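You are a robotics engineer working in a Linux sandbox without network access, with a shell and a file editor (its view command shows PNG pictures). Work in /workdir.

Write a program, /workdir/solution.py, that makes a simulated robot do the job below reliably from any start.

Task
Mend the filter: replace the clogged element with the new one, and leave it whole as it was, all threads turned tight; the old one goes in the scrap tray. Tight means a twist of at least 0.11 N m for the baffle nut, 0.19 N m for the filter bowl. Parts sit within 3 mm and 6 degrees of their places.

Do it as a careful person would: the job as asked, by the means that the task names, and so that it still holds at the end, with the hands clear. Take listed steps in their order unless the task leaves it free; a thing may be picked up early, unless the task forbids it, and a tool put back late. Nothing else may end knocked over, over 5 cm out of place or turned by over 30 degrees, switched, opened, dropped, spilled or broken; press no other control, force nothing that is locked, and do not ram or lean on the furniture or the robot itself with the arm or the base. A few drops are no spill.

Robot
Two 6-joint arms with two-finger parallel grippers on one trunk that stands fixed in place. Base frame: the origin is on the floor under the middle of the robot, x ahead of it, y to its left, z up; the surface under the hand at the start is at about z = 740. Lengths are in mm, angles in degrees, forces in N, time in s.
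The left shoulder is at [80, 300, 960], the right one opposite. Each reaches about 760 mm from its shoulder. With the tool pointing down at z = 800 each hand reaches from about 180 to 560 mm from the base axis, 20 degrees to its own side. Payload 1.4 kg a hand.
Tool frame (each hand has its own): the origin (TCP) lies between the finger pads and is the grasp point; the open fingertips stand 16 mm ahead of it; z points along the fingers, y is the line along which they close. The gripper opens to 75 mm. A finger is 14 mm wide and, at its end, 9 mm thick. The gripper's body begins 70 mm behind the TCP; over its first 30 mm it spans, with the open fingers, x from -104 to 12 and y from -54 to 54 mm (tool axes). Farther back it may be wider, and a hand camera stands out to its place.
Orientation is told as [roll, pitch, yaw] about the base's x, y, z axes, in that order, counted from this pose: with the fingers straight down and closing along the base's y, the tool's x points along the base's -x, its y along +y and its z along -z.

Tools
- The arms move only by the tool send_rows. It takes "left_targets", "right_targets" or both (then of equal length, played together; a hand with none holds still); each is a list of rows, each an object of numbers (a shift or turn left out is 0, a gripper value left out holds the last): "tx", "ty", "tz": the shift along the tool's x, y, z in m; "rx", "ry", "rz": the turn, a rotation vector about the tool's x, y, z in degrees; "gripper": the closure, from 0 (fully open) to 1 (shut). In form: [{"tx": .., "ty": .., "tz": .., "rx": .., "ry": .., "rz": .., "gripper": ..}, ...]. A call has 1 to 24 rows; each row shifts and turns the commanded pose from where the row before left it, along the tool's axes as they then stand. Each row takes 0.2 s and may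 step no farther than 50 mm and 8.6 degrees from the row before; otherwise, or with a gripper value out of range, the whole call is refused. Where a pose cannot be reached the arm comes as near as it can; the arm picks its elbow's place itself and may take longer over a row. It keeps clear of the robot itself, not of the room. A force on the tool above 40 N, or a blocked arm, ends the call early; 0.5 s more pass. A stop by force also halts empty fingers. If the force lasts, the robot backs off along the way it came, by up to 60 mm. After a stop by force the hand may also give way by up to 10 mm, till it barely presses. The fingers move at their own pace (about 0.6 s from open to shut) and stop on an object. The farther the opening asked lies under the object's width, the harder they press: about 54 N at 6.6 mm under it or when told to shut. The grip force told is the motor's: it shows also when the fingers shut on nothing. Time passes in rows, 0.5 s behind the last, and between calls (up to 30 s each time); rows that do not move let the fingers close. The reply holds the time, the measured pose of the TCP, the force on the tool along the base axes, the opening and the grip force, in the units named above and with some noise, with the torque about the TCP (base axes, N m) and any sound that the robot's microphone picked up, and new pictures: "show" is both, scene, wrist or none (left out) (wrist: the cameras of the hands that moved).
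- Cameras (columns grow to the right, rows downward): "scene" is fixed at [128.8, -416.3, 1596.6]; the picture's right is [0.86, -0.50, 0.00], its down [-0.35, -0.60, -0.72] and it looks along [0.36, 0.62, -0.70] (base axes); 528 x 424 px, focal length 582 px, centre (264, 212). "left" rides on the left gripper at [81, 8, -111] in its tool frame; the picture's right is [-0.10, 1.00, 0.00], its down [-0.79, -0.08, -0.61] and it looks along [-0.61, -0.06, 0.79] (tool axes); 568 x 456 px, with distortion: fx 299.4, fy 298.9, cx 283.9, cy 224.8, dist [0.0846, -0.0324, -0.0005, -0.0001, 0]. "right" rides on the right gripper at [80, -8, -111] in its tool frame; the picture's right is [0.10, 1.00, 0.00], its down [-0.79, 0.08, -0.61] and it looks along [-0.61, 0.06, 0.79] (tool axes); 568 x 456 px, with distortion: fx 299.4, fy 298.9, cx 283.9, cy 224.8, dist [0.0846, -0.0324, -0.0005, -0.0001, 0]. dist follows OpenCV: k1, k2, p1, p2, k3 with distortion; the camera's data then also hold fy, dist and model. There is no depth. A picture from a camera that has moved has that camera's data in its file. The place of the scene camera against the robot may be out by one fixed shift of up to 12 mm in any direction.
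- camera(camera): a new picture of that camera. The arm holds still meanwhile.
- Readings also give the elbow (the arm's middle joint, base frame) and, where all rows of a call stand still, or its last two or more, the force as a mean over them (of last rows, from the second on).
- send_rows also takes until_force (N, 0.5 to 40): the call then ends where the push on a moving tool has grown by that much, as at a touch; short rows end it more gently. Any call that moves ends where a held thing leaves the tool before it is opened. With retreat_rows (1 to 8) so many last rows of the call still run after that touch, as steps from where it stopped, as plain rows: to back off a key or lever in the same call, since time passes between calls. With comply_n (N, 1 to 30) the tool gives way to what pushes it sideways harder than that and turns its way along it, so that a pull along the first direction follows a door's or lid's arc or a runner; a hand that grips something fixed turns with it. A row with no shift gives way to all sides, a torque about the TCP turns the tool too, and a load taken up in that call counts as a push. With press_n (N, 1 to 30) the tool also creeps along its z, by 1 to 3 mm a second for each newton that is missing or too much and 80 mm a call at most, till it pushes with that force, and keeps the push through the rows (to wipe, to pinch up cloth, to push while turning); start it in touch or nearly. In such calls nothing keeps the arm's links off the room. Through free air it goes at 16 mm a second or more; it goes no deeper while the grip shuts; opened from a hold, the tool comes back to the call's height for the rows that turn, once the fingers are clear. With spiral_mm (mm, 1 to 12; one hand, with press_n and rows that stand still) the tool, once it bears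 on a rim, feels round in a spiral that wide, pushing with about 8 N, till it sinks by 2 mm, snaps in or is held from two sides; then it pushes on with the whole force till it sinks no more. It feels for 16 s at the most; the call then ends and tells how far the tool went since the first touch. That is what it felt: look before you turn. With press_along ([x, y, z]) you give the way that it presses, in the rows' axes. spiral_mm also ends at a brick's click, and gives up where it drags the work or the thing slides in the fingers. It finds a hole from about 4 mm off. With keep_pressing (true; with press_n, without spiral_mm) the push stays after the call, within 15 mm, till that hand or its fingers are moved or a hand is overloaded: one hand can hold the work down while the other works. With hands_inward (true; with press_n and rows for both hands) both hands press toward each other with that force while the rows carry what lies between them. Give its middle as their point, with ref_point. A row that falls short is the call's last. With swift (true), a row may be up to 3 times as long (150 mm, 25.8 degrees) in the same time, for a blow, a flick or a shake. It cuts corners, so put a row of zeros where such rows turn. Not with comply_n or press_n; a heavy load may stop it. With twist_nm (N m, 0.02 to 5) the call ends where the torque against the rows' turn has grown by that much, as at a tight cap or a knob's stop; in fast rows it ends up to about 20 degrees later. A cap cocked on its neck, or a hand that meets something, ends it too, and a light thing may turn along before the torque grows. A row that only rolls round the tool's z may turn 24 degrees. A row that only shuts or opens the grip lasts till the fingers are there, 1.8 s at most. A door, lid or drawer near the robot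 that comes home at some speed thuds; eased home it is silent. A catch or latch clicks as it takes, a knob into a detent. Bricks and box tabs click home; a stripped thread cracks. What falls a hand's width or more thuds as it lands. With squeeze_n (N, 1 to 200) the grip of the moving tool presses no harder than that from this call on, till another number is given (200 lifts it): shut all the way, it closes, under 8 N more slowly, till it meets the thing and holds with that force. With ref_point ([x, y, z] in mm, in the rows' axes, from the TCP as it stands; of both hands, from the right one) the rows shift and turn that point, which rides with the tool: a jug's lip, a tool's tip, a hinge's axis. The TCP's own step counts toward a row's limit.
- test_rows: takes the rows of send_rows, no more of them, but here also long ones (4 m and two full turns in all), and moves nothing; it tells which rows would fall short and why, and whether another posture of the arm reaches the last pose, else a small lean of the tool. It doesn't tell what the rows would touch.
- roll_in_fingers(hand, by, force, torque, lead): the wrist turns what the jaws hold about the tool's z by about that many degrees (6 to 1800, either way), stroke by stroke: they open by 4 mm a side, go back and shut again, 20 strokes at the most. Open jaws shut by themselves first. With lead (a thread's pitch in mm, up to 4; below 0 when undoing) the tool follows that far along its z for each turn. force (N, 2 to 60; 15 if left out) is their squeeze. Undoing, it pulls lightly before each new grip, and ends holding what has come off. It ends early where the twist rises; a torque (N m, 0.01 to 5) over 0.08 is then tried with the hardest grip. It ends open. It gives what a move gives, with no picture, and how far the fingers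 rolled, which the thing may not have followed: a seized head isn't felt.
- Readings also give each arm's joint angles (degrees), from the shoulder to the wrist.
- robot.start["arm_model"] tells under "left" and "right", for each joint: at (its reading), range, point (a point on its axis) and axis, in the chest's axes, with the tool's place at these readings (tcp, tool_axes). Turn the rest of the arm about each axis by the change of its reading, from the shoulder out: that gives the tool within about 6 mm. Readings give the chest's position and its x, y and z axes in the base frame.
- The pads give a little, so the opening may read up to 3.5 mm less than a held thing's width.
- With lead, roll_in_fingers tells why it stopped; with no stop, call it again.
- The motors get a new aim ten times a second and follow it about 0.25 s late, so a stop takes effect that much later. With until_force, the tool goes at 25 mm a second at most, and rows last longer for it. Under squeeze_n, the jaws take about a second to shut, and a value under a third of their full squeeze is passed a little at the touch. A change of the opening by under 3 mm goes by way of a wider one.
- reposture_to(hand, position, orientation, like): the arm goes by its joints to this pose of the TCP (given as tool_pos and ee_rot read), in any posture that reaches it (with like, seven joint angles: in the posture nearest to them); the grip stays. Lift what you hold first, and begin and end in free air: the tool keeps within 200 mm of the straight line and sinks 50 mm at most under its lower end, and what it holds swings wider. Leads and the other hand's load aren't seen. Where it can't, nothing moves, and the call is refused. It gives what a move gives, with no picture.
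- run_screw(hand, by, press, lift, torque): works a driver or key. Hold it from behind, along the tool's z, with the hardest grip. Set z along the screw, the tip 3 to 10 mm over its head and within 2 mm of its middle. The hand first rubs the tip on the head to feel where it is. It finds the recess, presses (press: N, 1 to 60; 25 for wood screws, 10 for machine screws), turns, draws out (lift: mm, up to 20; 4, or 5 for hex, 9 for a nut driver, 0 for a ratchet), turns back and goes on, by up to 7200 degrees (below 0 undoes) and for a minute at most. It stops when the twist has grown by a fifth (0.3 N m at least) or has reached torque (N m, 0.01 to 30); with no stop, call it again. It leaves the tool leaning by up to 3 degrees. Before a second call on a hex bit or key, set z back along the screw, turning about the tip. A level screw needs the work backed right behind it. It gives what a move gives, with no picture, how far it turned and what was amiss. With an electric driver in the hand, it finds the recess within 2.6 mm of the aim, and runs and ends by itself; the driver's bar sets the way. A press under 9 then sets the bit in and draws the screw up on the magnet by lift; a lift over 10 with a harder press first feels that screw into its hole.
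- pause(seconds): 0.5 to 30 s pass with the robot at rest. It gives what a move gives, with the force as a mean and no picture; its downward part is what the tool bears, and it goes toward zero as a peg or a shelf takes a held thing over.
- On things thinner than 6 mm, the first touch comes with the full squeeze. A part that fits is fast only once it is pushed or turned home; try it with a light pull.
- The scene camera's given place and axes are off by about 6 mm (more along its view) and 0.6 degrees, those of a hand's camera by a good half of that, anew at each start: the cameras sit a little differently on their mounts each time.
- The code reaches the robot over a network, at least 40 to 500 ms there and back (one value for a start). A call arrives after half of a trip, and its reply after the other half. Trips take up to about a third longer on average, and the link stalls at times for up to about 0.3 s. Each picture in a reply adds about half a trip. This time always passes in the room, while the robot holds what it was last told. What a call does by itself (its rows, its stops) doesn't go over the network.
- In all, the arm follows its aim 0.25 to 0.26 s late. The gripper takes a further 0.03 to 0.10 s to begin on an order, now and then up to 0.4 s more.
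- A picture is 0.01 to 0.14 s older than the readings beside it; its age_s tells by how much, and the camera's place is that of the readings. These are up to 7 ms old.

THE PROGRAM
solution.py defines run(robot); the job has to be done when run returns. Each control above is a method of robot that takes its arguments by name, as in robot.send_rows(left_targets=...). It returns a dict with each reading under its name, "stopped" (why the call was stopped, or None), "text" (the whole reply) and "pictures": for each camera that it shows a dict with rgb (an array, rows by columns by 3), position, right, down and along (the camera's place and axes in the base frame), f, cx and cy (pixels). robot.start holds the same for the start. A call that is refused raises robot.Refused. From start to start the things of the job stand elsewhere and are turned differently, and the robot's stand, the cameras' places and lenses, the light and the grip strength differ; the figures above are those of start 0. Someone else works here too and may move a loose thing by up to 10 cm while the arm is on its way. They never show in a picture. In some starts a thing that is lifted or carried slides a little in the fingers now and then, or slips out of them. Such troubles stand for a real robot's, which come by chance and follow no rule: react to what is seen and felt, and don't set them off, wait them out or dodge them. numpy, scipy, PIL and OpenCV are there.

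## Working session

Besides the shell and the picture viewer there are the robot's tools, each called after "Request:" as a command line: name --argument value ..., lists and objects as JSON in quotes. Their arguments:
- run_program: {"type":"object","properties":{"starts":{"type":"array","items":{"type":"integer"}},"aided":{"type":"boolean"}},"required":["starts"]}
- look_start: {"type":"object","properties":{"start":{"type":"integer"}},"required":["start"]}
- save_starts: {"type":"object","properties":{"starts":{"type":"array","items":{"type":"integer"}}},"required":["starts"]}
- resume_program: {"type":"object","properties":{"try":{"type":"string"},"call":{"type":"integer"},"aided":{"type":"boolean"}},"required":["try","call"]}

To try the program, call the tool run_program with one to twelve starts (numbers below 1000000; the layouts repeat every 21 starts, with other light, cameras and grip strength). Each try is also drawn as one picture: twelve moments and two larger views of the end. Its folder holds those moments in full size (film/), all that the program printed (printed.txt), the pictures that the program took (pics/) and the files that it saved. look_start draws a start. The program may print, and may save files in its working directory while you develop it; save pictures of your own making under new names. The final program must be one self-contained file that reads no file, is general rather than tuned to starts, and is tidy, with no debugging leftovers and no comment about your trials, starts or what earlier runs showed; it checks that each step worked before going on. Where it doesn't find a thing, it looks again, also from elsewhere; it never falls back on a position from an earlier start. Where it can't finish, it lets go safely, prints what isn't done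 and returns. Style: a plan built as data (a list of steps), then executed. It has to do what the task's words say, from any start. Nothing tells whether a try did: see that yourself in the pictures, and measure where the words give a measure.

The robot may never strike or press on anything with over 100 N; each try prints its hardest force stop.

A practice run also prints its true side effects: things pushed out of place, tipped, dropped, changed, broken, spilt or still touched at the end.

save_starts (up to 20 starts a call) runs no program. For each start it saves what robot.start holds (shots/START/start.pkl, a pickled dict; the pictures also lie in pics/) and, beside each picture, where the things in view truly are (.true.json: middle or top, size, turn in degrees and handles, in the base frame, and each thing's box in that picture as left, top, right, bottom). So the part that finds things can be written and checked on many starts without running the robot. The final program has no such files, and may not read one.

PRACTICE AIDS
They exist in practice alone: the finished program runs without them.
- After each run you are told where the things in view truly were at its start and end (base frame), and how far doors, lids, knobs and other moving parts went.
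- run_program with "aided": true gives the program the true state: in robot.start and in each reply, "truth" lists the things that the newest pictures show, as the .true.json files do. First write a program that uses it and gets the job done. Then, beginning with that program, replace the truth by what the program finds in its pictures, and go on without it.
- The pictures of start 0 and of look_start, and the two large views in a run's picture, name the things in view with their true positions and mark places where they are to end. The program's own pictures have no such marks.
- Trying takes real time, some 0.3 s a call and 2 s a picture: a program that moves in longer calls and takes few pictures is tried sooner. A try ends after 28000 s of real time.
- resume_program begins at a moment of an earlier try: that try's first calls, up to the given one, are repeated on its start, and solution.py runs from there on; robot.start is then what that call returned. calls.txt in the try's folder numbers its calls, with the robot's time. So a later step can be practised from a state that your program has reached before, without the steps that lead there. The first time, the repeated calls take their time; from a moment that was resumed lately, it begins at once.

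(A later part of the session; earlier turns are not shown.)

```bash
cd /workdir; cat parts/p5_job.py
```

```text
# ------------------------------------------------------------------ the job

SWING = 65.0  # half of a turning stroke
TRAVEL = 180.0  # height over the table at which the tool clears everything but the leaflet
CARRY = 145.0  # the same for the foot of a held part
LOOK = 120.0  # height from which the hand looks at a place before it goes down
SURVEY = [(450, 100), (450, -70), (450, 270), (450, -240), (330, 0), (560, 150), (560, -150), (330, 180), (330, -180)]


def raised(pose, lift):
    """The pose drawn straight up; a backward lean, which strains the wrist, eases on the way."""
    return shifted(pose, lift * UP) @ frame(rotation=turn([0, np.clip(tilt_of(pose), -0.2 * lift, 0), 0]))


def hover(pose, lift, back=1.0):
    """The pose drawn up and back along the fingers, so that the camera still sees its place."""
    slope = back * np.tan(np.radians(np.clip(tilt_of(pose), 0, 38)))
    return shifted(raised(pose, lift), -lift * slope * level(yaw_of(pose)))


def approach(arm, pose, lift):
    """A pose on the way down. A held part is kept away from the table's edge, as far as the arm's reach allows."""
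    stretch = np.interp(apart(pose[:3, 3], arm.pivots[0]), (490, 550), (0.25, 1))
    return hover(pose, lift, stretch if arm.load else 1)


def orbit(pose, centre, by, rise=0.0):
    """Poses that turn the tool about the upright through centre."""
    count = int(abs(by) / 7.3) + 1
    return [frame(centre + share * rise * UP, turn(share * by * UP)) @ frame(-centre) @ pose
            for share in np.arange(1, count + 1) / count]


class Job:
    """The actions of the plan. Each one skips what is done already, so that a step can be tried again."""

    def __init__(self, robot):
        self.robot = robot
        self.arms = [Arm(robot, side) for side in ("left", "right")]
        self.bench = Bench()
        self.worker = None  # the arm that turns the threads
        self.active = None  # the arm that is over the bench
        self.lost = None  # a part whose place is unknown
        self.misfit = None  # a part that is on the filter, but not as it should be
        self.tried = []  # the grasps that have been tried since a part was last picked up

    @property
    def axis(self):
        return self.bench.filter[:3, 3]

    def holder(self, part):
        return next((arm for arm in self.arms if arm.load is part), None)

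    # ---- moving about

    def rest(self, arm):
        self.travel(arm, tool_at([235, arm.outward * 355, TABLE + 260], 0, 15))
        self.active = None

    def make_room(self, arm):
        """Gives the bench to one arm at a time."""
        if self.active not in (None, arm):
            self.rest(self.active)
        self.active = arm

    def travel(self, arm, goal, **options):
        """Goes up, across and down to the goal, turning the hand the way that the wrist can."""
        self.make_room(arm)
        start = arm.pose
        height = TABLE + max([TRAVEL] + [CARRY + start[2, 3] - solid[:, 2].min() for solid in arm.load_solids()])
        lift, drop = max(height - start[2, 3], 0), max(height - goal[2, 3], 0)
        ends = raised(start, lift) if arm.load else hover(start, lift), approach(arm, goal, drop)
        point = np.mean([end[:3, 3] for end in ends], 0)
        swing = np.mean([wrapped(yaw_of(end) - arm.radial(end[:3, 3])) for end in ends])
        middle = tool_at(point, arm.radial(point) + swing, np.mean([tilt_of(end) for end in ends]))
        arm.move(ends[0], middle, ends[1], goal, speed=30, **options)

    def best_pose(self, part, options, width):
        """Of (cost, arm, pose), the arm and pose that leave the most room round the hand and can be reached."""
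        heights = self.bench.heights(part)
        rated = []
        for cost, arm, pose in options:
            poses = [hover(pose, lift) for lift in (LOOK, 45, 0)]
            room = self.bench.clearance(heights, poses, width)
            if room > 2:
                rated.append((cost - min(room, 25), arm, poses))
        for merit, arm, poses in sorted(rated, key=lambda option: option[0]):
            path = [approach(arm, poses[-1], TRAVEL - part.hold)] + poses + [shifted(poses[-1], 30 * UP)]
            if arm.reaches(path):
                self.make_room(arm)
                if arm.keeps_clear(path + [shifted(pose, [-8, -20 * arm.outward, 0]) for pose in path]):
                    note_text(f"best_pose {arm.side} merit {merit:.1f} at {poses[-1][:3, 3]} yaw {yaw_of(poses[-1]):.0f} tilt {tilt_of(poses[-1]):.0f}")
                    return arm, poses[-1]
        return None

    # ---- looking

    def locate(self, arm, reach=14, firm=False):
        """Takes a picture and corrects the arm's readings by where it shows the filter.

        Where the hand is so high that the socket leaves the picture, the last correction may stand.
        """
        shot, place = arm.look(firm), self.bench.filter
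        cover = [apply(inv(place), solid) for solid in arm.load_solids()]
        outline = capped_outline if BOWL in self.bench.fitted else lambda eye: filter_outline(eye, cover)
        in_view = shot.shows(apply(inv(shot.pose), self.axis + 67 * UP - 27 * level(yaw_of(arm.pose))), shot.hidden)
        if arm.locate(shot, outline, place, reach) or not in_view or arm.locate(shot, outline, place, 44):
            return shot
        raise Trouble("the filter isn't where it was")

    def peer(self, point):
        """A picture of the table round the point from high above, or None where no arm gets there."""
        for arm in sorted(self.arms, key=lambda arm: apart(arm.pivots[0], point) - 120 * (arm is self.active)):
            yaw = arm.radial(point)
            pose = tool_at(np.r_[point[:2], TABLE + 250] - 100 * level(yaw), yaw, 15)
            if pose[0, 3] > 250 and arm.reaches([pose]):
                self.travel(arm, pose)
                shot = arm.look()
                if arm.mount_share < 0.9 and arm.width > 70:
                    arm.find_fingers(shot)
                if self.bench.filter is not None:
                    arm.locate(shot, whole_outline if BOWL in self.bench.fitted else filter_outline,
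                               self.bench.filter, 36)
                    shot.hide([apply(self.bench.filter, drum(32, 0, 160))])
                    self.bench.add(shot)
                    self.bench.update(shot)
                return shot
        return None

    def hunt(self, name, spot_it, hint=None):
        """Looks round the bench, nearest to the hint first, till spot_it finds the thing in a picture."""
        points = [np.array([x, y, TABLE]) for x, y in SURVEY]
        if hint is not None:
            points = [hint] + sorted(points, key=lambda point: apart(point, hint))
        for point in points:
            shot = self.peer(point)
            found = None if shot is None else spot_it(shot)
            if found is not None:
                return found
        raise Trouble(f"the {name} can't be found")

    def find(self, part):
        """Looks for a loose part, enters it in the map and tells its pose."""
        bench = self.bench
        pose = self.hunt(part.name, lambda shot: bench.spot_part(shot, part, fallen=True), bench.spots.get(part))
        bench.spots[part] = part.spot_under(pose)
        note_text(f"found {part.name} at {bench.spots[part]} axis {pose[:3, 2]}")
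        if part is CLOGGED and bench.in_tray(bench.spots[part]):
            bench.scrapped.append(part)
        return pose

    def on_filter(self, shot, part, height):
        """The part's pose in the filter's frame, if the picture shows it there near that height."""
        front = turn(heading(self.axis - shot.pose[:3, 3]) * UP)
        fit = fit_near(shot, part.outline, frame(self.axis + height * UP, front), [1.5, 1.5, 4, 1.5, 1.5, 0.01])
        return frame(-self.axis) @ fit.pose if fit.share > (0.7 if part.thread else 0.45) else None

    # ---- the survey

    def get_ready(self):
        for arm in self.arms:
            arm.sync()
            arm.move(shifted(arm.pose, [-30, 0, 70]))
            self.rest(arm)
            arm.find_fingers(arm.look())

    def find_filter(self):
        if self.bench.filter is None:
            self.bench.filter = self.hunt("filter", spot_filter)

    def map_bench(self):
        """Maps the table round the filter, and finds the tray and the new element."""
        bench = self.bench
        for offset in ((-40, 150, 0), (-70, 0, 0), (-40, -150, 0)):
            shot = self.peer(apply(bench.filter, offset))
            if shot is not None:
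                tray, element = bench.spot_tray(shot), bench.spot_part(shot, ELEMENT)
                bench.tray = bench.tray if tray is None else tray
                if element is not None:
                    bench.spots[ELEMENT] = element[:3, 3]
        if bench.tray is None:
            bench.tray = self.hunt("scrap tray", bench.spot_tray)
        if ELEMENT not in bench.spots:
            self.find(ELEMENT)

    def choose_worker(self):
        """Of the arms that can turn the threads, the one nearer to the tray does the work."""
        able = [arm for arm in self.arms if self.can_fit(arm, BOWL, TILT) and self.can_fit(arm, NUT, TILT)]
        if not able:
            raise Trouble("no arm reaches round the filter")
        self.worker = min(able, key=lambda arm: apart(arm.pivots[0], self.bench.tray[:3, 3]))

    def can_fit(self, arm, part, tilt):
        """Whether the arm can bring the part down onto the filter, and swing it round if it has a thread."""
        radial = arm.radial(self.axis)
        down = [part.grasp(self.axis + z * UP, radial, tilt) for z in (130, part.seat)]
        return arm.reaches(down) and (not part.thread or all(
            arm.reaches(orbit(down[-1], self.axis, sense * (SWING + 3))) for sense in (-1, 1)))

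    # ---- taking and setting down

    def confirm_grip(self, arm, part):
        if not part.width - 5 < arm.width < 2 * part.radius + 5:
            self.lost = part
            raise Trouble(f"the fingers missed the {part.name}")

    def close_on(self, arm, part, pose):
        arm.jaws(0, part.squeeze)
        self.confirm_grip(arm, part)
        arm.take_up(part, pose)

    def standing_grasps(self, part, spot):
        """Ways to grip a standing part; the dear ones only serve to bring it to a better place."""
        options = []
        cheap, dear = {TILT: 0, 20: 7, 38: 12}, (48, 0, -12, -25)
        for arm, tilt in product(self.arms, (*cheap, *dear)):
            if tilt in dear or self.can_fit(arm, part, tilt) and (not part.thread or self.can_fit(arm, part, TILT)):
                options += [(cheap.get(tilt, 60) + 0.05 * abs(swing) + 6 * (arm is not self.worker), arm,
                             part.grasp(spot, arm.radial(spot) + swing, tilt)) for swing in range(-90, 91, 15)]
        return options

    def lying_grasps(self, part, pose):
        """Ways to grip a lying part; the cheap ones leave the wrist room to raise its top."""
        options = []
        for arm, side, tilt, share in product(self.arms, (1, -1), range(-35, 46, 10), (0.4, 0.5, 0.65)):
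            point, yaw = apply(pose, share * part.height * UP), heading(side * pose[:3, 2])
            strain = min(abs(tilt + 90 * top - EASY_TILT) for top in ((1, -1) if part.reversible else (side,)))
            options.append((3 * strain + 0.1 * abs(wrapped(yaw - arm.radial(point))) + 25 * (share != 0.5), arm,
                            tool_at(point, yaw, tilt) @ frame(-7 * UP)))
        return options

    def choose_grasp(self, part, pose):
        """The arm, its pose and its opening; in a tight place the fingers open less and pass closer to things.

        A grasp like one that has failed comes last.
        """
        options = self.standing_grasps(part, pose[:3, 3]) if is_upright(pose) else self.lying_grasps(part, pose)
        options = [(cost + 300 * sum(norm(gap(grasp, failed)) < 25 for failed in self.tried), arm, grasp)
                   for cost, arm, grasp in options]
        for opening, closer in ((part.opening, 0), (part.width + 16, 0), (part.width + 14, 6)):
            choice = self.best_pose(part, options, opening - 2 * closer)
            if choice:
                return *choice, opening
        raise Trouble(f"no hand can get at the {part.name}")

    def pick_up(self, part, pose):
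        """Lifts a part from the table, correcting the way down by what the camera sees."""
        arm, grasp, opening = self.choose_grasp(part, pose)
        self.travel(arm, hover(grasp, LOOK), jaws=opening)
        arm.sync()
        for lift in (part.height - part.hold + 30, 0, None):
            fit = resting(arm.look(), part, pose)
            if fit is not None:
                grasp, pose = fit.pose @ inv(pose) @ grasp, fit.pose
            elif lift is not None:
                raise Trouble(f"the {part.name} has been moved")
            if lift is None:
                arm.trim(np.zeros(3), grasp[:3, 3] + UP, within=1.2, tries=3)
            else:
                arm.move(shifted(hover(grasp, lift), 4 * UP), speed=12 if lift else 7)
        self.tried.append(grasp)
        self.close_on(arm, part, pose)
        self.tried.clear()
        del self.bench.spots[part]
        arm.move(shifted(arm.pose, 25 * UP), speed=10)
        arm.look()

    def fetch(self, part):
        """Gets a loose part well into a hand; one that lies or has shifted is stood up and taken anew.

        What crowds it is put elsewhere first.
        """
        bench = self.bench
        for _ in range(6):
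            arm = self.holder(part)
            if part in bench.fitted + bench.scrapped or (arm and arm.grips_well):
                return
            self.empty_hands()
            pose = self.find(part)
            if part not in bench.scrapped:
                other = bench.crowder(part)
                self.pick_up(other or part, self.find(other) if other else pose)
        raise Trouble(f"the {part.name} doesn't stay in the fingers")

    def lower_onto(self, arm, spot, yaw, lean, surface):
        """Stands the held part on the spot, if that is still free, and draws back."""
        part = arm.load
        self.travel(arm, approach(arm, arm.holding_at(spot, yaw, lean), LOOK + 20 - part.hold))
        for lift in (60, 8):
            shot = arm.look()
            shot.hide(arm.load_solids())
            if lift > 50 and arm.grip_seen and not shows_only(shot, surface, disc(spot, part.radius + 8)):
                return False
            arm.move(approach(arm, arm.holding_at(spot, yaw, lean), lift), speed=15)
        arm.move(arm.holding_at(spot - 4 * UP, yaw, lean), speed=4)
        arm.let_go(part)
        arm.move(shifted(arm.pose, 25 * UP), hover(arm.pose, 80), speed=15)
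        return True

    def set_down(self, arm, spots, surface):
        """Stands the held part on the first of the spots that will do, and sees that it stays there.

        Where the wrist can't raise it far enough, it is laid down crosswise, for a better grasp.
        """
        part, tries = arm.load, 3
        for (lean, cost), spot in product(((0, 0.05), (12, 0.05), (22, 0.05), (90, -0.5)), spots):
            radial = arm.radial(spot)
            choice = self.best_pose(part, [(cost * abs(swing), arm, arm.holding_at(spot, radial + swing, lean))
                                           for swing in range(-90, 91, 15)], part.opening)
            if choice and self.lower_onto(arm, spot, yaw_of(choice[1]), lean, surface):
                fit = resting(arm.look(), part, frame(spot))
                self.bench.spots[part] = spot if fit is None else fit.pose[:3, 3]
                if fit is None:
                    raise Trouble(f"the {part.name} doesn't stand where it was put")
                return True
            tries -= choice is not None
            if not tries:
                break
        return False

    def set_aside(self, part):
        arm = self.holder(part)
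        if arm and not self.set_down(arm, self.bench.free_spots(part, arm.pivots[0]), "table"):
            raise Trouble(f"there is no room for the {part.name}")

    def empty_hands(self):
        for arm in self.arms:
            if arm.load:
                self.set_aside(arm.load)

    def scrap(self, part):
        bench, arm = self.bench, self.holder(part)
        if part in bench.scrapped:
            return
        spots = [apply(bench.tray, (x, y, z)) for z in (4, 25) for x in (0, -25, 25) for y in (0, -12, 12)]
        if not self.set_down(arm, spots, "tray"):
            bench.tray = self.hunt("scrap tray", bench.spot_tray, bench.tray[:3, 3])
            raise Trouble("the tray wasn't where the hand could get at it")
        bench.scrapped.append(part)

    # ---- taking parts off the filter

    def grasp_on_filter(self, arm, part, height, swing=0.0):
        return part.grasp(self.axis + height * UP, arm.radial(self.axis) + swing)

    def reach_for(self, part):
        """Brings the open fingers round a part on the filter, and tells at what height it sits."""
        arm = self.worker
        height = part.seat
        self.travel(arm, hover(self.grasp_on_filter(arm, part, height), 75), jaws=part.opening)
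        arm.sync()
        for lift in (30, 0):
            pose = self.on_filter(self.locate(arm, 30), part, height)
            if part.thread and pose is not None:
                height = np.clip(pose[2, 3], part.seat, part.thread.entry)
            arm.move(hover(self.grasp_on_filter(arm, part, height), lift), speed=12)
        self.locate(arm)
        return height

    def regrip(self, part, height, swing):
        """Opens the fingers and swings them round the part; returns the pose for the next grip."""
        arm = self.worker
        grasp = self.grasp_on_filter(arm, part, height, swing)
        arm.load = None
        arm.move(grasp, jaws=part.opening if arm.width < part.opening - 5 else None)
        return grasp

    def recentre(self, grasp):
        """Between strokes: corrects the readings if enough of the filter shows, and centres the open fingers."""
        self.worker.sync()
        with suppress(Trouble):
            self.locate(self.worker)
        self.worker.trim(np.zeros(3), grasp[:3, 3], within=1.2, tries=2)

    def is_free(self, arm):
        """Pulls lightly at the gripped part, and more where in doubt; one that is off its thread comes along."""
        before = arm.pose
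        for lift, fast, free in ((8, -np.inf, 5.5), (16, 4, 7.5), (24, 8, 8)):
            arm.follow([shifted(before, (lift - 4) * UP), shifted(before, lift * UP)])
            rise = arm.pose[2, 3] - before[2, 3]
            note_text(f"rise {rise:.1f}")
            if rise > free:
                return True
            if rise < fast:
                break
        arm.follow([before], wait=1)
        return False

    def unscrew(self, part, height):
        arm, thread = self.worker, part.thread
        rise = thread.pitch * 2 * SWING / 360
        for stroke in range(int(1.6 * (thread.entry - part.seat) / rise)):
            grasp = self.regrip(part, height, -SWING)
            if stroke % 4 == 0:
                self.recentre(grasp)
            arm.follow(orbit(grasp, self.axis, 2 * SWING, rise), wait=1, jaws=0, squeeze=part.squeeze)
            self.confirm_grip(arm, part)
            height = min(height + rise, thread.entry)
            if height > thread.entry - 1.5:
                arm.take_up(part, frame(self.axis + height * UP))
                if self.is_free(arm):
                    return
        raise Trouble(f"the {part.name} doesn't come off")

    def lift_off(self, arm):
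        """Draws a part that is free up the filter's axis, and swings the hand back once it is seen to follow."""
        part = arm.load
        self.bench.mark(part, fitted=False)
        if arm.grips_well and apart(arm.foot, self.axis) < 10:
            clear = max(arm.foot[2] - TABLE, part.seat + 23)
            for pose in (arm.holding_at(self.axis + clear * UP, yaw_of(arm.pose)),
                         arm.holding_at(self.axis + 128 * UP, arm.radial(self.axis))):
                arm.move(pose, speed=8)
                with suppress(Trouble):
                    self.locate(arm)
                note_text(f"lifted {arm.foot - self.axis} seen {arm.grip_seen}")
                note_truth(self.robot)
                if arm.foot[2] < TABLE + part.seat + 10:
                    raise Trouble(f"the {part.name} stays on the filter")

    def take_off(self, part):
        """Frees a part from the filter and lifts it clear."""
        arm = self.worker
        if part not in self.bench.fitted:
            return
        height = self.reach_for(part)
        if part.thread:
            self.unscrew(part, height)
        else:
            arm.trim(np.zeros(3), self.grasp_on_filter(arm, part, height)[:3, 3], within=1.0)
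            self.close_on(arm, part, frame(self.axis + height * UP))
        self.lift_off(arm)

    # ---- putting parts on the filter

    def take_off_misfit(self, part):
        if self.misfit is part:
            self.take_off(part)
            self.misfit = None

    def foot_of(self, arm, reach=14, firm=True):
        """Looks at the held part and the filter; tells where the part's foot is from the filter's origin."""
        self.locate(arm, reach, firm)
        note_text(f"foot {arm.foot - self.axis} lean {np.degrees((arm.pose @ arm.grip)[:2, 2])} tilt {tilt_of(inv(arm.grip)):.1f}")
        note_truth(self.robot)
        if not arm.grips_well:
            raise Trouble(f"the {arm.load.name} has shifted in the fingers")
        return arm.foot - self.axis

    def centre_at(self, arm, height, yaw, within):
        """Lowers the held part to just over that height and brings it onto the filter's axis."""
        arm.move(arm.holding_at(self.axis + (height + 2) * UP, yaw), speed=5)
        for _ in range(3):
            foot = self.foot_of(arm)
            if norm(foot[:2]) < within:
                return
            if norm(foot[:2]) > 12:
                raise Trouble(f"the {arm.load.name} has caught on the filter")
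            arm.trim(arm.grip[:3, 3], self.axis + min(foot[2], height + 2) * UP, tries=1)

    def feel_in(self, arm, yaw):
        """Sinks the held part, and slides it across the axis under a light push till it has dropped in.

        The picture tells least along the line of sight, so the slides keep near that line. A threaded
        part that stays centred passes in the end even if it looks too high, since a turn will tell.
        """
        part = arm.load
        rest = part.thread.entry if part.thread else part.seat
        arm.sink(self.foot_of(arm)[2] - rest + 1.5)
        for overshoot in (3, 4, 5, 6, None):
            foot = self.foot_of(arm)
            off = foot * [1, 1, 0]
            slack = part.slack if overshoot else np.inf if part.thread else part.slack + 0.7
            if norm(off) < 2.5 and foot[2] < rest + slack:
                return True
            if norm(off) > 5 or overshoot is None:
                return False
            way = off + 0.7 * np.sign(off @ level(yaw)) * level(yaw)
            middle = self.axis + max(rest, foot[2] - 2) * UP
            arm.follow([arm.holding_at(middle - way / norm(way) * beyond, yaw)
                        for beyond in np.linspace(0, overshoot, 4)], push=1.0)

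    def start_thread(self, arm, yaw):
        """Turns the seated part under a light push; tells whether its thread has taken."""
        start = arm.holding_at(self.axis + arm.load.thread.entry * UP, yaw)
        arm.follow(orbit(start, self.axis, arm.radial(self.axis) - SWING - yaw), push=2.0)
        return not self.is_free(arm)

    def put_on(self, part):
        """Lowers the held part onto the filter till it rests there, centred, or its thread has taken."""
        arm = self.holder(part)
        if arm is None:
            return
        if part.thread:
            self.worker = arm
        radial = arm.radial(self.axis)
        yaw = radial + (10 if part.thread else np.clip(wrapped(heading(self.bench.filter[:3, 0]) - radial), -25, 25))
        self.travel(arm, hover(arm.holding_at(self.axis + 70 * UP, yaw), 80))
        arm.sync()
        self.foot_of(arm, 30, firm=False)
        arm.move(arm.holding_at(self.axis + 132 * UP, yaw), speed=12, wait=0)
        for stages in [part.stages] + [part.stages[-1:]] * 3:
            for height in stages:
                self.centre_at(arm, height, yaw, 1.4 if height == stages[-1] else 2.5)
            if self.feel_in(arm, yaw) and (not part.thread or self.start_thread(arm, yaw)):
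                self.bench.mark(part, fitted=True)
                return
            above = self.axis + (stages[-1] + 6) * UP
            arm.move(*[arm.holding_at(above, to) for to in (yaw_of(arm.pose), yaw)], speed=5)
        raise Trouble(f"the {part.name} doesn't go into its place")

    def run_down(self, part):
        """Turns the part down, with a grip so light that it slips before the thread could strip."""
        arm, thread = self.worker, part.thread
        drop = thread.pitch * 2 * SWING / 360
        height = thread.entry - drop / 2 if arm.load else self.reach_for(part)
        for stroke in range(int((height - part.seat) / drop - 0.6)):
            grasp = self.regrip(part, height, SWING)
            if stroke % 4 == 0:
                self.recentre(grasp)
            arm.follow(orbit(grasp, self.axis, -2 * SWING, -drop), jaws=0, squeeze=10)
            self.confirm_grip(arm, part)
            height -= drop
            if arm.twist > 0.15:
                return

    def tighten(self, part):
        """Turns on in short steps till the thread resists with the full torque."""
        arm = self.worker
        for _ in range(7):
            grasp = self.regrip(part, part.seat + 0.5, SWING)
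            self.recentre(grasp)
            arm.jaws(0, part.squeeze)
            self.confirm_grip(arm, part)
            left = 2 * SWING
            while left > 0:
                step = min(18 if arm.twist < 0.1 else 8 if arm.twist < 0.2 else 4, left)
                poses = orbit(grasp, self.axis, -step)
                arm.follow(poses, wait=3)
                grasp, left = poses[-1], left - step
                if arm.twist > part.thread.torque:
                    return
        self.misfit = part
        raise Trouble(f"the {part.name} doesn't get tight")

    def leave_seated(self, part):
        """Lets go of a part on the filter and sees that it sits in its place."""
        arm = self.active
        arm.let_go(part)
        if part.thread:
            self.regrip(part, part.seat + 1, 0)
        arm.move(hover(arm.pose, 14), speed=8)
        pose = self.on_filter(self.locate(arm), part, part.seat)
        note_text(f"seated {None if pose is None else pose[:3, 3]}")
        note_truth(self.robot)
        if pose is None or norm(pose[:2, 3]) > 2.5 or abs(pose[2, 3] - part.seat) > 2:
            self.misfit = part
            raise Trouble(f"the {part.name} doesn't sit in its place")

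    # ---- after a trouble

    def recover(self):
        """Frees the hand at work, keeping hold of what is loose and letting go of what is fast."""
        arm = self.active
        if arm is None:
            return
        arm.read(self.robot.pause(seconds=1))
        arm.sync()
        part = arm.load
        if part and arm.width < part.width - 7:
            self.lost, arm.load = part, None
            self.bench.spots[part] = np.r_[arm.pose[:2, 3], TABLE]
        elif part:
            arm.look()
            if apart(arm.foot, self.axis) < 10 and arm.foot[2] < TABLE + 122:
                if self.is_free(arm):
                    self.lift_off(arm)
                else:
                    self.bench.mark(part, fitted=True)
                    arm.load = None
        if arm.load is None:
            arm.jaws(min(max(arm.width + 25, 55), 75))
            if apart(arm.pose[:3, 3], self.axis) < 25:
                arm.move(tool_at(arm.pose[:3, 3], arm.radial(self.axis), TILT))

    def trace(self):
        """Finds where a part went that is not in the fingers: back onto the filter, or onto the table."""
        part, bench, arm = self.lost, self.bench, self.worker
        if part is None:
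            return
        self.travel(arm, hover(self.grasp_on_filter(arm, part, part.seat), 75), jaws=75)
        bench.mark(part, fitted=self.on_filter(self.locate(arm, 30), part, part.seat + 3) is not None)
        if part in bench.fitted:
            self.misfit = part
            bench.spots.pop(part, None)
        else:
            self.find(part)
        self.lost = None

    def finish(self):
        """Stands down what a hand still holds, and takes the hand away."""
        self.empty_hands()
        if self.active:
            self.rest(self.active)
```

```bash
cd /workdir; cat parts/p6_plan.py parts/p4_bench.py parts/p3_models.py
```

```text
# ------------------------------------------------------------------ the plan

@dataclass(frozen=True)
class Step:
    name: str
    actions: tuple
    parts: tuple = ()


PUT_ON = (Job.take_off_misfit, Job.fetch, Job.put_on)
SCREW_ON = PUT_ON + (Job.run_down, Job.tighten, Job.leave_seated)
PLAN = [
    Step("survey the bench", (Job.get_ready, Job.find_filter, Job.map_bench, Job.choose_worker)),
    Step("unscrew the bowl", (Job.take_off, Job.set_aside), (BOWL,)),
    Step("unscrew the baffle nut", (Job.take_off, Job.set_aside), (NUT,)),
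    Step("scrap the clogged element", (Job.take_off, Job.fetch, Job.scrap), (CLOGGED,)),
    Step("fit the new element", PUT_ON + (Job.leave_seated,), (ELEMENT,)),
    Step("screw the baffle nut on", SCREW_ON, (NUT,)),
    Step("screw the bowl on", SCREW_ON, (BOWL,)),
    Step("take the hands away", (Job.finish,)),
]
TRIES = 8


def carry_out(job, step):
    """Does a step, with further tries after a trouble; tells whether it is done."""
    for attempt in range(TRIES):
        try:
            for action in (Job.recover, Job.trace) if attempt else ():
                action(job)
            for action in step.actions:
                note_action(job, step, action)
                action(job, *step.parts)
            return True
        except (Trouble, job.robot.Refused) as trouble:
            print(f"Trouble at '{step.name}': {trouble}.")
    return False


def run(robot):
    job = Job(robot)
    for number, step in enumerate(PLAN):
        if not carry_out(job, step):
            carry_out(job, Step("let go safely", (Job.recover, Job.finish)))
            print("Not done: " + "; ".join(left.name for left in PLAN[number:]) + ".")
            return
    print("The filter is mended.")


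# ------------------------------------------------------------------ the bench

def disc(centre, radius):
    """Points that cover a level disc."""
    return np.array([centre + r * level(a) for r in np.linspace(3, radius, 5) for a in range(0, 360, 20)])


def shows_only(shot, surface, points):
    """Whether the picture shows nothing but this surface at the points."""
    marked, seen = shot.marks(points, shot.surfaces[surface])
    return marked.sum() >= 0.9 * seen.sum()


def spot_filter(shot):
    """The whole filter's pose, if the picture shows it; a lean in the picture is the camera's own."""
    for spot in likely_spots(shot, seated_bowl_outline, 2):
        bowl = fit_near(shot, seated_bowl_outline, frame(spot), [8, 8, 1, 1, 1, 0.01], 6)
        if bowl.share > 0.8 and bowl.count > 35:
            spot = np.r_[bowl.pose[:2, 3], TABLE]
            yaws = heading(spot - shot.pose[:3, 3]) + np.arange(-90, 91, 10)
            fits = [fit_near(shot, whole_outline, frame(spot, turn(yaw * UP)), [5, 5, 4, 2, 2, 6], 0) for yaw in yaws]
            best = max(fits, key=lambda fit: fit.merit)
            if best.share > 0.75 and best.count > 70:
                eye = shot.pose[:3, 3]
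                upright = frame(eye, turn(np.degrees(np.cross(best.pose[:3, 2], UP)))) @ frame(-eye) @ best.pose
                return frame(np.r_[upright[:2, 3], TABLE], turn(heading(upright[:3, 0]) * UP))
    return None


def resting(shot, part, pose, expected=True):
    """The fit of a part that the picture shows at rest near the pose, or None.

    Where it is expected, either a clear outline or bare ground round it will do; elsewhere it takes both.
    """
    posture = frame(rotation=pose[:3, :3])
    spread = [8, 8, 4, 2, 2, 0.01] if is_upright(pose) else [8, 8, 4, 4, 4, 15]
    fit = fit_near(shot, part.outline_at(posture), frame(pose[:3, 3]), spread, 30)
    fit.pose = frame(fit.pose[:3, 3], turn(fit.x[5] * UP)) @ posture
    signs = fit.share > 0.75 and fit.count > 26, shot.bare_round(part.spot_under(fit.pose), part.room(pose))
    return fit if fit.share > 0.6 and fit.count > 24 and (any if expected else all)(signs) else None


def looks_like(shot, part, pose):
    """Whether what the picture shows at the pose has the part's tone near its foot and is no table near its top."""
    foot, top = (apply(pose, drum(0.4 * part.radius, z * part.height, (z + 0.2) * part.height)) for z in (0.2, 0.6))
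    light, red, _ = np.median(shot.sample(shot.project(apply(inv(shot.pose), foot))[None])[0], 0)
    table = np.median(shot.channels[shot.surfaces["table"]], 0)
    tone = light / table[0], red / (light + 1) - table[1] / table[0]
    return (all(low < value < high for value, (low, high) in zip(tone, part.tone))
            and shot.marks(top, shot.surfaces["table"])[0].mean() < 0.35)


class Bench:
    """A map of the table from above: where it is bare, and what stands on it."""

    CELL = 5.0
    TRAY = np.array([140.0, 110.0, 35.0])
    CHEST_FRONT, CHEST_TOP = 163.0, 128.0  # the plate that carries the arms

    def __init__(self):
        ticks = np.arange(0, 900, self.CELL), np.arange(-650, 650, self.CELL), [TABLE]
        self.cells = np.stack(np.meshgrid(*ticks, indexing="ij"), -1)[:, :, 0]
        self.bare = np.zeros(self.cells.shape[:2], bool)
        self.paper = np.zeros_like(self.bare)
        self.filter = self.tray = None
        self.fitted = [CLOGGED, NUT, BOWL]
        self.scrapped = []
        self.spots = {}

    def mark(self, part, fitted):
        self.fitted = [other for other in self.fitted if other is not part] + [part] * fitted

    def add(self, shot):
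        self.bare |= shot.marks(self.cells, shot.surfaces["table"])[0]
        behind = apply(inv(self.filter), self.cells)[..., 0] > 40
        self.paper |= behind & shot.marks(self.cells, shot.surfaces["paper"])[0]

    def bare_ground(self):
        """The bare cells, less the specks that only look like table."""
        return cv2.morphologyEx(self.bare.astype(np.uint8), cv2.MORPH_OPEN, np.ones((5, 5))) > 0

    def leaflet(self):
        """The cells that the leaflet covers or hides: paper with its drawings filled in, less thin strips."""
        joined = self.depth(self.depth(~self.paper | self.bare) < 70) > 65
        covered = joined & ~self.bare_ground()
        return self.depth(self.depth(covered) < 25) < 30

    def spot_part(self, shot, part, fallen=False):
        """The part's pose, if the picture shows it standing or, where it may have fallen, lying."""
        open_ground = self.depth(self.heights(part) < 40) > 8

        def candidates(posture, count):
            def allowed(spots):
                return self.value_at(open_ground, spots) & shot.bare_round(spots, part.room(posture))

            for spot in likely_spots(shot, part.outline_at(posture), count, allowed):
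                away = frame(spot, turn(heading(spot - shot.pose[:3, 3]) * UP))
                fit = resting(shot, part, away @ posture, expected=False)
                if fit and looks_like(shot, part, fit.pose) and self.value_at(open_ground, part.spot_under(fit.pose)):
                    yield fit

        fits = list(candidates(np.eye(4), 4))
        if fallen and not any(fit.share > 0.9 for fit in fits):
            for yaw in range(0, 180 if part.reversible else 360, 30):
                fits += candidates(part.lying(yaw), 2)
        return max(fits, key=lambda fit: fit.merit).pose if fits else None

    def update(self, shot):
        """Follows the parts on the table that have been moved."""
        for part, spot in self.spots.items():
            fit = resting(shot, part, frame(spot))
            pose = self.spot_part(shot, part) if fit is None else fit.pose if fit.share > 0.8 else None
            if pose is not None and apart(pose[:3, 3], spot) < 130:
                self.spots[part] = pose[:3, 3]

    def crowder(self, part):
        """A tall part that stands so close to this one that a hand coming down would brush it, or None."""
        tall = (other for other in self.spots if other.height > part.height + 40)
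        return next((other for other in tall if apart(self.spots[other], self.spots[part]) < 92), None)

    def spot_tray(self, shot):
        """The tray's pose, if the picture shows all of it: where both its foot and its rim look red."""
        red = shot.surfaces["tray"]
        layers = [shot.marks(self.cells + height * UP, red)[0] for height in (0, self.TRAY[2])]
        joined = cv2.dilate((layers[0] & layers[1]).astype(np.uint8), np.ones((3, 3)), iterations=4)
        count, labels = cv2.connectedComponents(joined)
        for label in range(1, count):
            points = self.cells[layers[0] & layers[1] & (labels == label)][:, :2]
            centre, size, yaw = cv2.minAreaRect(points.astype(np.float32))
            if size[0] < size[1]:
                size, yaw = size[::-1], yaw + 90
            note_text(f"tray? {centre} {size} {yaw} {len(points)}")
            if np.abs(size - self.TRAY[:2]).max() < 16 and len(points) > 200:
                return frame([*centre, TABLE], turn(yaw * UP))
        return None

    def in_tray(self, points, margin=0):
        return (np.abs(apply(inv(self.tray), points)[..., :2]) < self.TRAY[:2] / 2 + margin).all(-1)

    def round_filter(self, half_x, half_y):
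        return (np.abs(apply(inv(self.filter), self.cells)[..., :2]) < [half_x, half_y]).all(-1)

    def value_at(self, grid, points):
        index = np.round((points - self.cells[0, 0])[..., :2] / self.CELL).astype(int)
        return grid[tuple(index.clip(0, np.array(grid.shape) - 1).T)]

    def depth(self, mask):
        """How far each cell lies inside the mask."""
        return cv2.distanceTransform(mask.astype(np.uint8), cv2.DIST_L2, 5) * self.CELL

    def heights(self, but=None):
        """The height of what stands on each cell; the leaflet rises steeply from its edge."""
        heights = self.leaflet() * np.minimum(4 * self.depth(~self.bare_ground()), 280)
        stack = max([104] + [part.seat + part.height for part in self.fitted])
        things = [(self.cells[..., 0] < self.CHEST_FRONT, self.CHEST_TOP),
                  (self.round_filter(40, 60), 6), (self.round_filter(36, 52), 45), (self.round_filter(29, 29), 68),
                  (apart(self.cells, self.filter[:3, 3]) < (27 if BOWL in self.fitted else 17), stack)]
        things += [(apart(self.cells, spot) < part.radius + 2, part.height)
                   for part, spot in self.spots.items() if part is not but]
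        if self.tray is not None:
            things.append((self.in_tray(self.cells, 3) & ~self.in_tray(self.cells, -4), self.TRAY[2]))
        for mask, height in things:
            heights = np.maximum(heights, mask * height)
        return heights

    def clearance(self, heights, poses, width):
        """The least gap left round the hand at these poses, and round its camera's line to the last one."""
        target, hand, balls = poses[-1][:3, 3], hand_balls(width), []
        for pose in poses:
            sight = np.linspace(apply(pose, CAMERA), target, 12)[2:-2]
            balls += [np.c_[apply(pose, hand[:, :3]), hand[:, 3]], np.c_[sight, np.full(len(sight), 4)]]
        balls = np.concatenate(balls)
        near = (heights > 0) & (apart(self.cells, target) < 260)
        above = np.maximum(balls[:, 2:3] - TABLE - heights[near], 0)
        gaps = np.hypot(apart(balls[:, None, :3], self.cells[near]), above).min(1, initial=1e3)
        gaps = np.where(balls[:, 3] > 25, np.minimum(gaps, balls[:, 2] - TABLE - 5), gaps)
        return (gaps - balls[:, 3]).min()

    def free_spots(self, part, shoulder):
        """Bare places to set a part down, first those that are roomy and near both the filter and the shoulder."""
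        room = self.depth(self.bare & (self.heights(part) == 0) & ~self.in_tray(self.cells)) - part.radius
        away = apart(self.cells, self.filter[:3, 3])
        others = [apart(self.cells, spot) for other, spot in self.spots.items() if other is not part]
        merit = np.minimum(room, 55) + 0.4 * np.min(others + [0 * room + 150], 0)
        merit -= 0.15 * away + 0.2 * np.abs(apart(self.cells, shoulder) - 400)
        merit -= np.maximum(self.CHEST_FRONT + 190 - self.cells[..., 0], 0)
        merit[(room < 20) | (away < 100 + 0.75 * part.height) | (away > 300)] = -np.inf
        spots = []
        while merit.max() > -np.inf and len(spots) < 40:
            spots.append(self.cells[np.unravel_index(merit.argmax(), merit.shape)])
            merit[apart(self.cells, spots[-1]) < 30] = -np.inf
        return spots


# ------------------------------------------------------------------ the things

TILT = 30.0  # lean of the fingers; it keeps the hand's body over the filter
HEAD = [block(29, 29, 5, 57), block(34, 21, 5, 36), block(10, 50, 24, 44)]


def filter_outline(eye, cover=()):
    """The filter's plate, label and socket, less what solids cover; the origin is on the table under its axis."""
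    plate = []
    for side, depth, half in ((0, 40, 60), (180, 40, 60), (90, 60, 40), (270, 60, 40)):
        out, along = level(side), level(side + 90) * (half - 2)
        if eye @ out > depth + 0.15 * eye[2]:
            plate.append(line(out * depth - along, out * depth + along, out, RED + 0.3 * LIGHT, int(half * 0.4)))
        else:
            top = out * depth + 4.8 * UP
            plate.append(line(top - along, top + along, out, RED, int(half * 0.4)))
    layers = [(np.concatenate(plate), HEAD + [drum(27, 55, 68), drum(17, 60, 112), *cover]),
              (arc(23.2, 67.4, heading(eye), 115, (1, 0), LIGHT, 30), [drum(13, 64, 96), *cover])]
    if -eye[0] - 28 > 0.3 * norm(eye - [-28, 0, 46]):
        label = [line((-28.4, -19, z), (-28.4, 19, z), s * UP, -LIGHT, 10) for z, s in ((41.1, -1), (51.7, 1))]
        label += [line((-28.4, s * 21.4, 42.5), (-28.4, s * 21.4, 50), (0, s, 0), -LIGHT, 4) for s in (-1, 1)]
        layers.append((np.concatenate(label), []))
    return layers


def knob_edges(eye):
    front = heading(eye)
    return np.concatenate([flanks(eye, 5.75, 84, 90.5, LIGHT, 3), arc(5.75, 82.3, front, 50, (0, -1), LIGHT, 3),
                           arc(5.75, 91.7, front + 180, 50, (0, 1), LIGHT, 3)])


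def bowl_outline(eye):
    """The bowl's blue ring and black knob; the origin is at its open end."""
    front = heading(eye)
    ring = [arc(26.15, 9.9, front, 70, (0, -1), -BLUE, 16), arc(23.7, 27.65, front, 70, (0, 1), -BLUE, 16),
            flanks(eye, 26.25, 12, 26, -BLUE, 6)]
    return [(np.concatenate(ring + [knob_edges(eye)]), [])]


def fallen_bowl_outline(eye):
    """The ring and the glass of a bowl that lies, and its knob if that shows."""
    front = heading(eye)
    edges = [arc(23.7 if out * (eye[2] - z) > 0 else 26.15, z, front, 60, (0, out), 0.5 * LIGHT - BLUE, 14)
             for z, out in ((9.9, -1), (27.65, 1))]
    edges += [flanks(eye, 26.15, 12, 26, ANY, 5), flanks(eye, 23.15, 36, 68, ANY, 6)]
    return [(np.concatenate(edges + [knob_edges(eye)] * int(eye[2] > 40)), [])]


def seated_bowl_outline(eye):
    return placed(bowl_outline, frame(BOWL.seat * UP))(eye)


def capped_outline(eye):
    """The filter with the bowl anywhere on its thread."""
    return filter_outline(eye, [drum(27, 55, 156)]) + [(flanks(eye, 26.15, 75, 85, -BLUE, 6), [])]


def whole_outline(eye):
    return filter_outline(eye, [drum(27, 55, 142)]) + seated_bowl_outline(eye)


def shaded(eye):
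    """Close to the camera a thing lies in the hand's shadow, and may be lighter or darker than its background."""
    return norm(eye) < 200


def nut_outline(eye):
    front, mix = heading(eye), ANY if shaded(eye) else LIGHT
    ends = [arc(15.3, z, front + 180 * (out * (eye[2] - z) > 0), 80, (1, out), mix, 20)
            for z, out in ((0, -1), (12.8, 1))]
    return [(np.concatenate(ends + [flanks(eye, 15.9, 2, 11, mix, 4)]), [])]


def tube_outline(near, far, wall, bore=True, glance=0.15):
    """An element's outline: its wall, and the near and far rim and the bore of an end that shows.

    An end shows where the sine of the angle at which it is seen is more than glance.
    """
    def outline(eye):
        front, mixes = heading(eye), [ANY] * 3 if shaded(eye) else [near, far, wall]
        edges = [flanks(eye, 12.57, 3, 29, mixes[2], 6)]
        for z, out in ((0, -1), (32, 1)):
            if out * (eye[2] - z) > glance * norm(eye):
                edges += [arc(12.57, z, front, 80, (1, 0), mixes[0], 11),
                          arc(12.57, z, front + 180, 100, (1, 0), mixes[1], 13)]
                edges += [arc(8.4, z, front, 180, (1, 0), LIGHT, 8 if shaded(eye) else 16)] * bore
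            else:
                edges.append(arc(12.57, z, front, 75, (1, out), mixes[2], 12))
        return [(np.concatenate(edges), [])]
    return outline


@dataclass(frozen=True)
class Thread:
    entry: float  # height of the part's foot where the thread begins
    pitch: float
    torque: float  # what it is tightened to, well above what the task asks


@dataclass(frozen=True)
class Part:
    name: str
    outline: Callable
    fallen_outline: Callable
    tone: tuple  # ranges of its lightness and its redness, against the table's
    radius: float
    height: float
    width: float  # between the fingers
    hold: float  # height of the grasp point over the foot
    squeeze: float
    seat: float  # height of the foot when it sits on the filter
    slack: float  # how much too high it may look once it has dropped in
    stages: tuple  # heights of the foot at which it is centred on its way down onto the filter
    thread: Thread = None
    reversible: bool = True  # its two ends are alike

    @property
    def opening(self):
        return min(self.width + 29, 75)

    @property
    def solid(self):
        return drum(self.radius + 1, 0, self.height)

    def outline_at(self, pose):
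        return placed(self.outline if is_upright(pose) else self.fallen_outline, pose)

    def lying(self, yaw):
        """The part's pose when it lies on its side over the origin, with its top toward the heading yaw."""
        return frame(self.radius * UP - self.height / 2 * level(yaw), turn(yaw * UP) @ turn([0, 90, 0]))

    def room(self, pose):
        """The radius of a circle on the table that stays clear of the part."""
        return apart(apply(pose, self.solid), self.spot_under(pose)).max() + 6

    def spot_under(self, pose):
        """The point of the surface under the part's middle."""
        solid = apply(pose, drum(self.radius, 0, self.height))
        return np.r_[solid[:, :2].mean(0), solid[:, 2].min()]

    def grasp(self, foot, yaw, tilt=TILT):
        """The tool's pose for gripping the part; its axis then runs through the fingers' tips."""
        return tool_at(foot + self.hold * UP - 0.1 * tilt * level(yaw), yaw, tilt)


BOWL = Part("bowl", bowl_outline, fallen_bowl_outline, tone=((0.2, 3), (-2, 0)),
            radius=26.3, height=92, width=46.3, hold=49, squeeze=28, seat=58, slack=1.6, stages=(116, 84, 70),
            thread=Thread(entry=64, pitch=2, torque=0.45), reversible=False)
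NUT = Part("baffle nut", nut_outline, nut_outline, tone=((0.1, 0.72), (-0.3, -0.05)),
           radius=15.9, height=12.7, width=31, hold=19.5, squeeze=25, seat=95.7, slack=1.1, stages=(112, 105),
           thread=Thread(entry=101.7, pitch=1, torque=0.3))
ELEMENT = Part("new element", tube_outline(-LIGHT, WARM - LIGHT, WARM), tube_outline(ANY, ANY, -LIGHT, bore=False),
               tone=((0.55, 4), (-0.3, 0.04)),
               radius=12.5, height=32, width=25, hold=27, squeeze=14, seat=63.7, slack=0.9, stages=(110, 80, 70))
CLOGGED = replace(ELEMENT, name="clogged element", tone=((0.15, 0.85), (0.04, 0.43)),
                  outline=tube_outline(ANY, ANY, LIGHT),
                  fallen_outline=tube_outline(ANY, LIGHT, LIGHT, bore=False, glance=0.03))
```

```bash
cd /workdir; cat dev/throw.py; cat dev/mk.sh; cat parts/dbg.py
```

```text
import time
RNG = np.random.default_rng()
real_run = run
STOP = __STOP__


def where(robot, arm):
    for cam in (arm.side, "scene"):
        robot.camera(camera=cam)
        t = truth(robot, "filter bowl")
        if t:
            return t


def run(robot):
    global TRIES
    TRIES = 3
    robot = Spy(robot)
    job = Job(robot)
    try:
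        if not (carry_out(job, PLAN[0]) and carry_out(job, Step("off", (Job.take_off,), (BOWL,)))):
            return
        job.bench.fitted = [CLOGGED, NUT]
        for k in range(int(RNG.integers(2)), 20):
            if time.time() > STOP or not carry_out(job, Step("fetch", (Job.fetch,), (BOWL,))):
                return
            arm, speed = job.holder(BOWL), (30, 8)[k % 2]
            if arm is None:
                return
            spot = job.bench.free_spots(BOWL, arm.pivots[0])[0]
            way = (spot - job.axis) / norm(spot - job.axis)
            drop = job.axis + RNG.uniform(125, 160) * way + 140 * UP
            lean = np.r_[0, 0, 0, RNG.uniform(8, 25) * level(RNG.uniform(0, 360))]
            poses = [shifted(arm.holding_at(drop + i * speed * way, arm.radial(drop)), lean) for i in range(-4, 3)]
            if not arm.reaches(poses):
                continue
            try:
                job.travel(arm, poses[0])
                rows, q = [], arm.q
                for pose in poses[1:]:
                    q = arm.joints(pose, q)
                    rows += arm.rows_to(q)
                rows[3]["gripper"] = 0.0
                arm.load = None
                arm.call(rows, wait=14)
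            except Trouble as trouble:
                print("The throw failed", trouble)
                job.recover(); job.trace()
                continue
            t = where(robot, arm)
            print(f"The throw speed {speed} lean {norm(lean):.0f} from {drop[:2].round()} ->", t and (t["centre"], t["tilt"], round(apart(np.array(t["centre"]), drop))))
            if t and t["centre"][2] < 700:
                return
            job.bench.spots[BOWL] = np.r_[(t["centre"] if t else drop)[:2], TABLE]
            if t is None:
                TRIES = 1
            else:
                TRIES = 3
    finally:
        dump()
cd /workdir; cat parts/p[1-6]*.py parts/dbg.py "$@" > solution.py; python3 -m py_compile solution.py


import pickle, os
np.set_printoptions(precision=2, suppress=True, linewidth=220)
LOG = []
SHOTS = []
QUIET = [False]
_print = print


def print(*a, **k):
    if __name__ == "<run_path>":
        with open("debug.txt", "a") as f:
            _print(*a, file=f)
        if not str(a[0]).startswith(("Trouble", "Not done", "The ", "FAILED")):
            return
    _print(*a, **k)


def note(arm, reply):
    h = arm.side
    r = {k: v for k, v in reply.items() if k not in ("pictures", "arm_model")}
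    LOG.append(dict(side=h, q=arm.q.copy(), aim=arm.aim_q.copy(), pose=arm.pose, reply=r, error=arm.error.copy()))
    extra = [x for x in reply["text"].split("\n") if not x.startswith(("left_", "right_", "time", "chest", "left joints", "right joints"))]
    if not QUIET[0] or extra or reply["stopped"]:
        print(f"  {arm.robot.count} t={reply['time']:.1f} {h[0]} p={arm.pose[:3, 3]} lead={arm.aim_q - arm.q} F={reply[h + '_force']} T={reply[h + '_ft_torque']} w={arm.width} g={reply[h + '_grasp_force']}", reply["stopped"] or "", extra or "")


def note_shot(arm, shot):
    shot.index = len(SHOTS)
    with open("shots.bin", "ab") as f:
        pickle.dump((cv2.imencode(".png", shot.rgb)[1], cv2.imencode(".png", shot.hidden)[1]), f)
    SHOTS.append(dict(side=arm.side, shot=dict(vars(shot), surfaces=None, channels=None, rgb=None, hidden=None), q=arm.q.copy(), width=arm.width, mount=arm.mount, told=arm.forward(arm.q)[0], pose=arm.pose, time=arm.reply["time"], truth=getattr(arm.robot, "last_truth", None), fits=[]))


def note_fit(name, fit):
    if fit.share > .5 or name != "near": print(f"  fit#{getattr(fit.shot, 'index', -1)} {name} x={fit.x} share={fit.share:.2f} n={fit.count} merit={fit.merit:.2f}")
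    if hasattr(fit.shot, "index"):
        SHOTS[fit.shot.index]["fits"].append((name, fit.view(fit.x), getattr(fit, "debug", None), fit.share))


class Spy:
    def __init__(self, robot):
        self.robot, self.start, self.Refused = robot, robot.start, robot.Refused
        self.last_truth = robot.start.get("truth")
        self.count = 0

    def __getattr__(self, name):
        def call(**kw):
            r = getattr(self.robot, name)(**kw)
            self.count += 1
            if "truth" in r:
                self.last_truth = r["truth"]
            return r
        return call


def truth(robot, name):
    for t in robot.last_truth or []:
        if t["name"] == name and "centre" in t:
            return t


def show_truth(robot, *names):
    for n in names:
        t = truth(robot, n)
        if t:
            print("  TRUTH", n, t["centre"], "yaw", t["yaw"], "tilt", t["tilt"], t["foot_top_z"])


def dump(**more):
    pickle.dump(dict(log=LOG, shots=SHOTS, **more), open("log.pkl", "wb"))


def checkpoint(name, robot, state):
    class P(pickle.Pickler):
        def persistent_id(self, o):
            if o is robot: return ("robot", "")
            if isinstance(o, Part): return ("global", next(k for k in ("BOWL", "NUT", "CLOGGED", "ELEMENT") if globals()[k] is o))
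            if isinstance(o, type) and o.__name__ in CLASSES: return ("global", o.__name__)
    with open(f"cp_{name}.pkl", "wb") as f:
        P(f).dump((robot.count, state))
    print(f"CHECKPOINT {name} call {robot.count}")


def resume(path, robot):
    import glob
    class U(pickle.Unpickler):
        def persistent_load(self, k):
            return robot if k[0] == "robot" else globals()[k[1]]
    count, state = U(open(glob.glob("/workdir/runs/" + path)[0], "rb")).load()
    if robot is not None:
        robot.count = count
    return state


CLASSES = ("Arm", "Job", "Bench")


def restore(path, robot):
    import glob
    robot.count, state = pickle.load(open(glob.glob("/workdir/runs/" + path)[0], "rb"))
    def build(o):
        if isinstance(o, dict) and "__class__" in o:
            new = object.__new__(globals()[o["__class__"]])
            vars(new).update({k: build(v) for k, v in o.items() if k != "__class__"}, robot=robot)
            return new
        return {k: build(v) for k, v in o.items()} if isinstance(o, dict) else [build(v) for v in o] if isinstance(o, list) else o
    return build(state)


def note_text(text):
    print("   ", text)


def note_truth(robot):
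    print("  TRUTH", *[f"{t['name']} {t['centre']} y{t['yaw']} t{t['tilt']} {t['foot_top_z']} |" for t in robot.last_truth or [] if "centre" in t and t["name"] in ("baffle nut", "filter bowl", "element", "clogged element") and t["centre"][2] > 795])


def note_action(job, step, action):
    import time
    name = f"{PLAN.index(step) if step in PLAN else 99}_{action.__name__}"
    print("=====", step.name, name, "t =", max(a.reply["time"] for a in job.arms), "wall", time.strftime("%H:%M:%S"), "cpu %.0f" % time.process_time(), "MB", __import__("resource").getrusage(0).ru_maxrss // 1024)
    checkpoint(name + (f"_{job.robot.count}" if os.path.exists(f"cp_{name}.pkl") else ""), job.robot, job)
```

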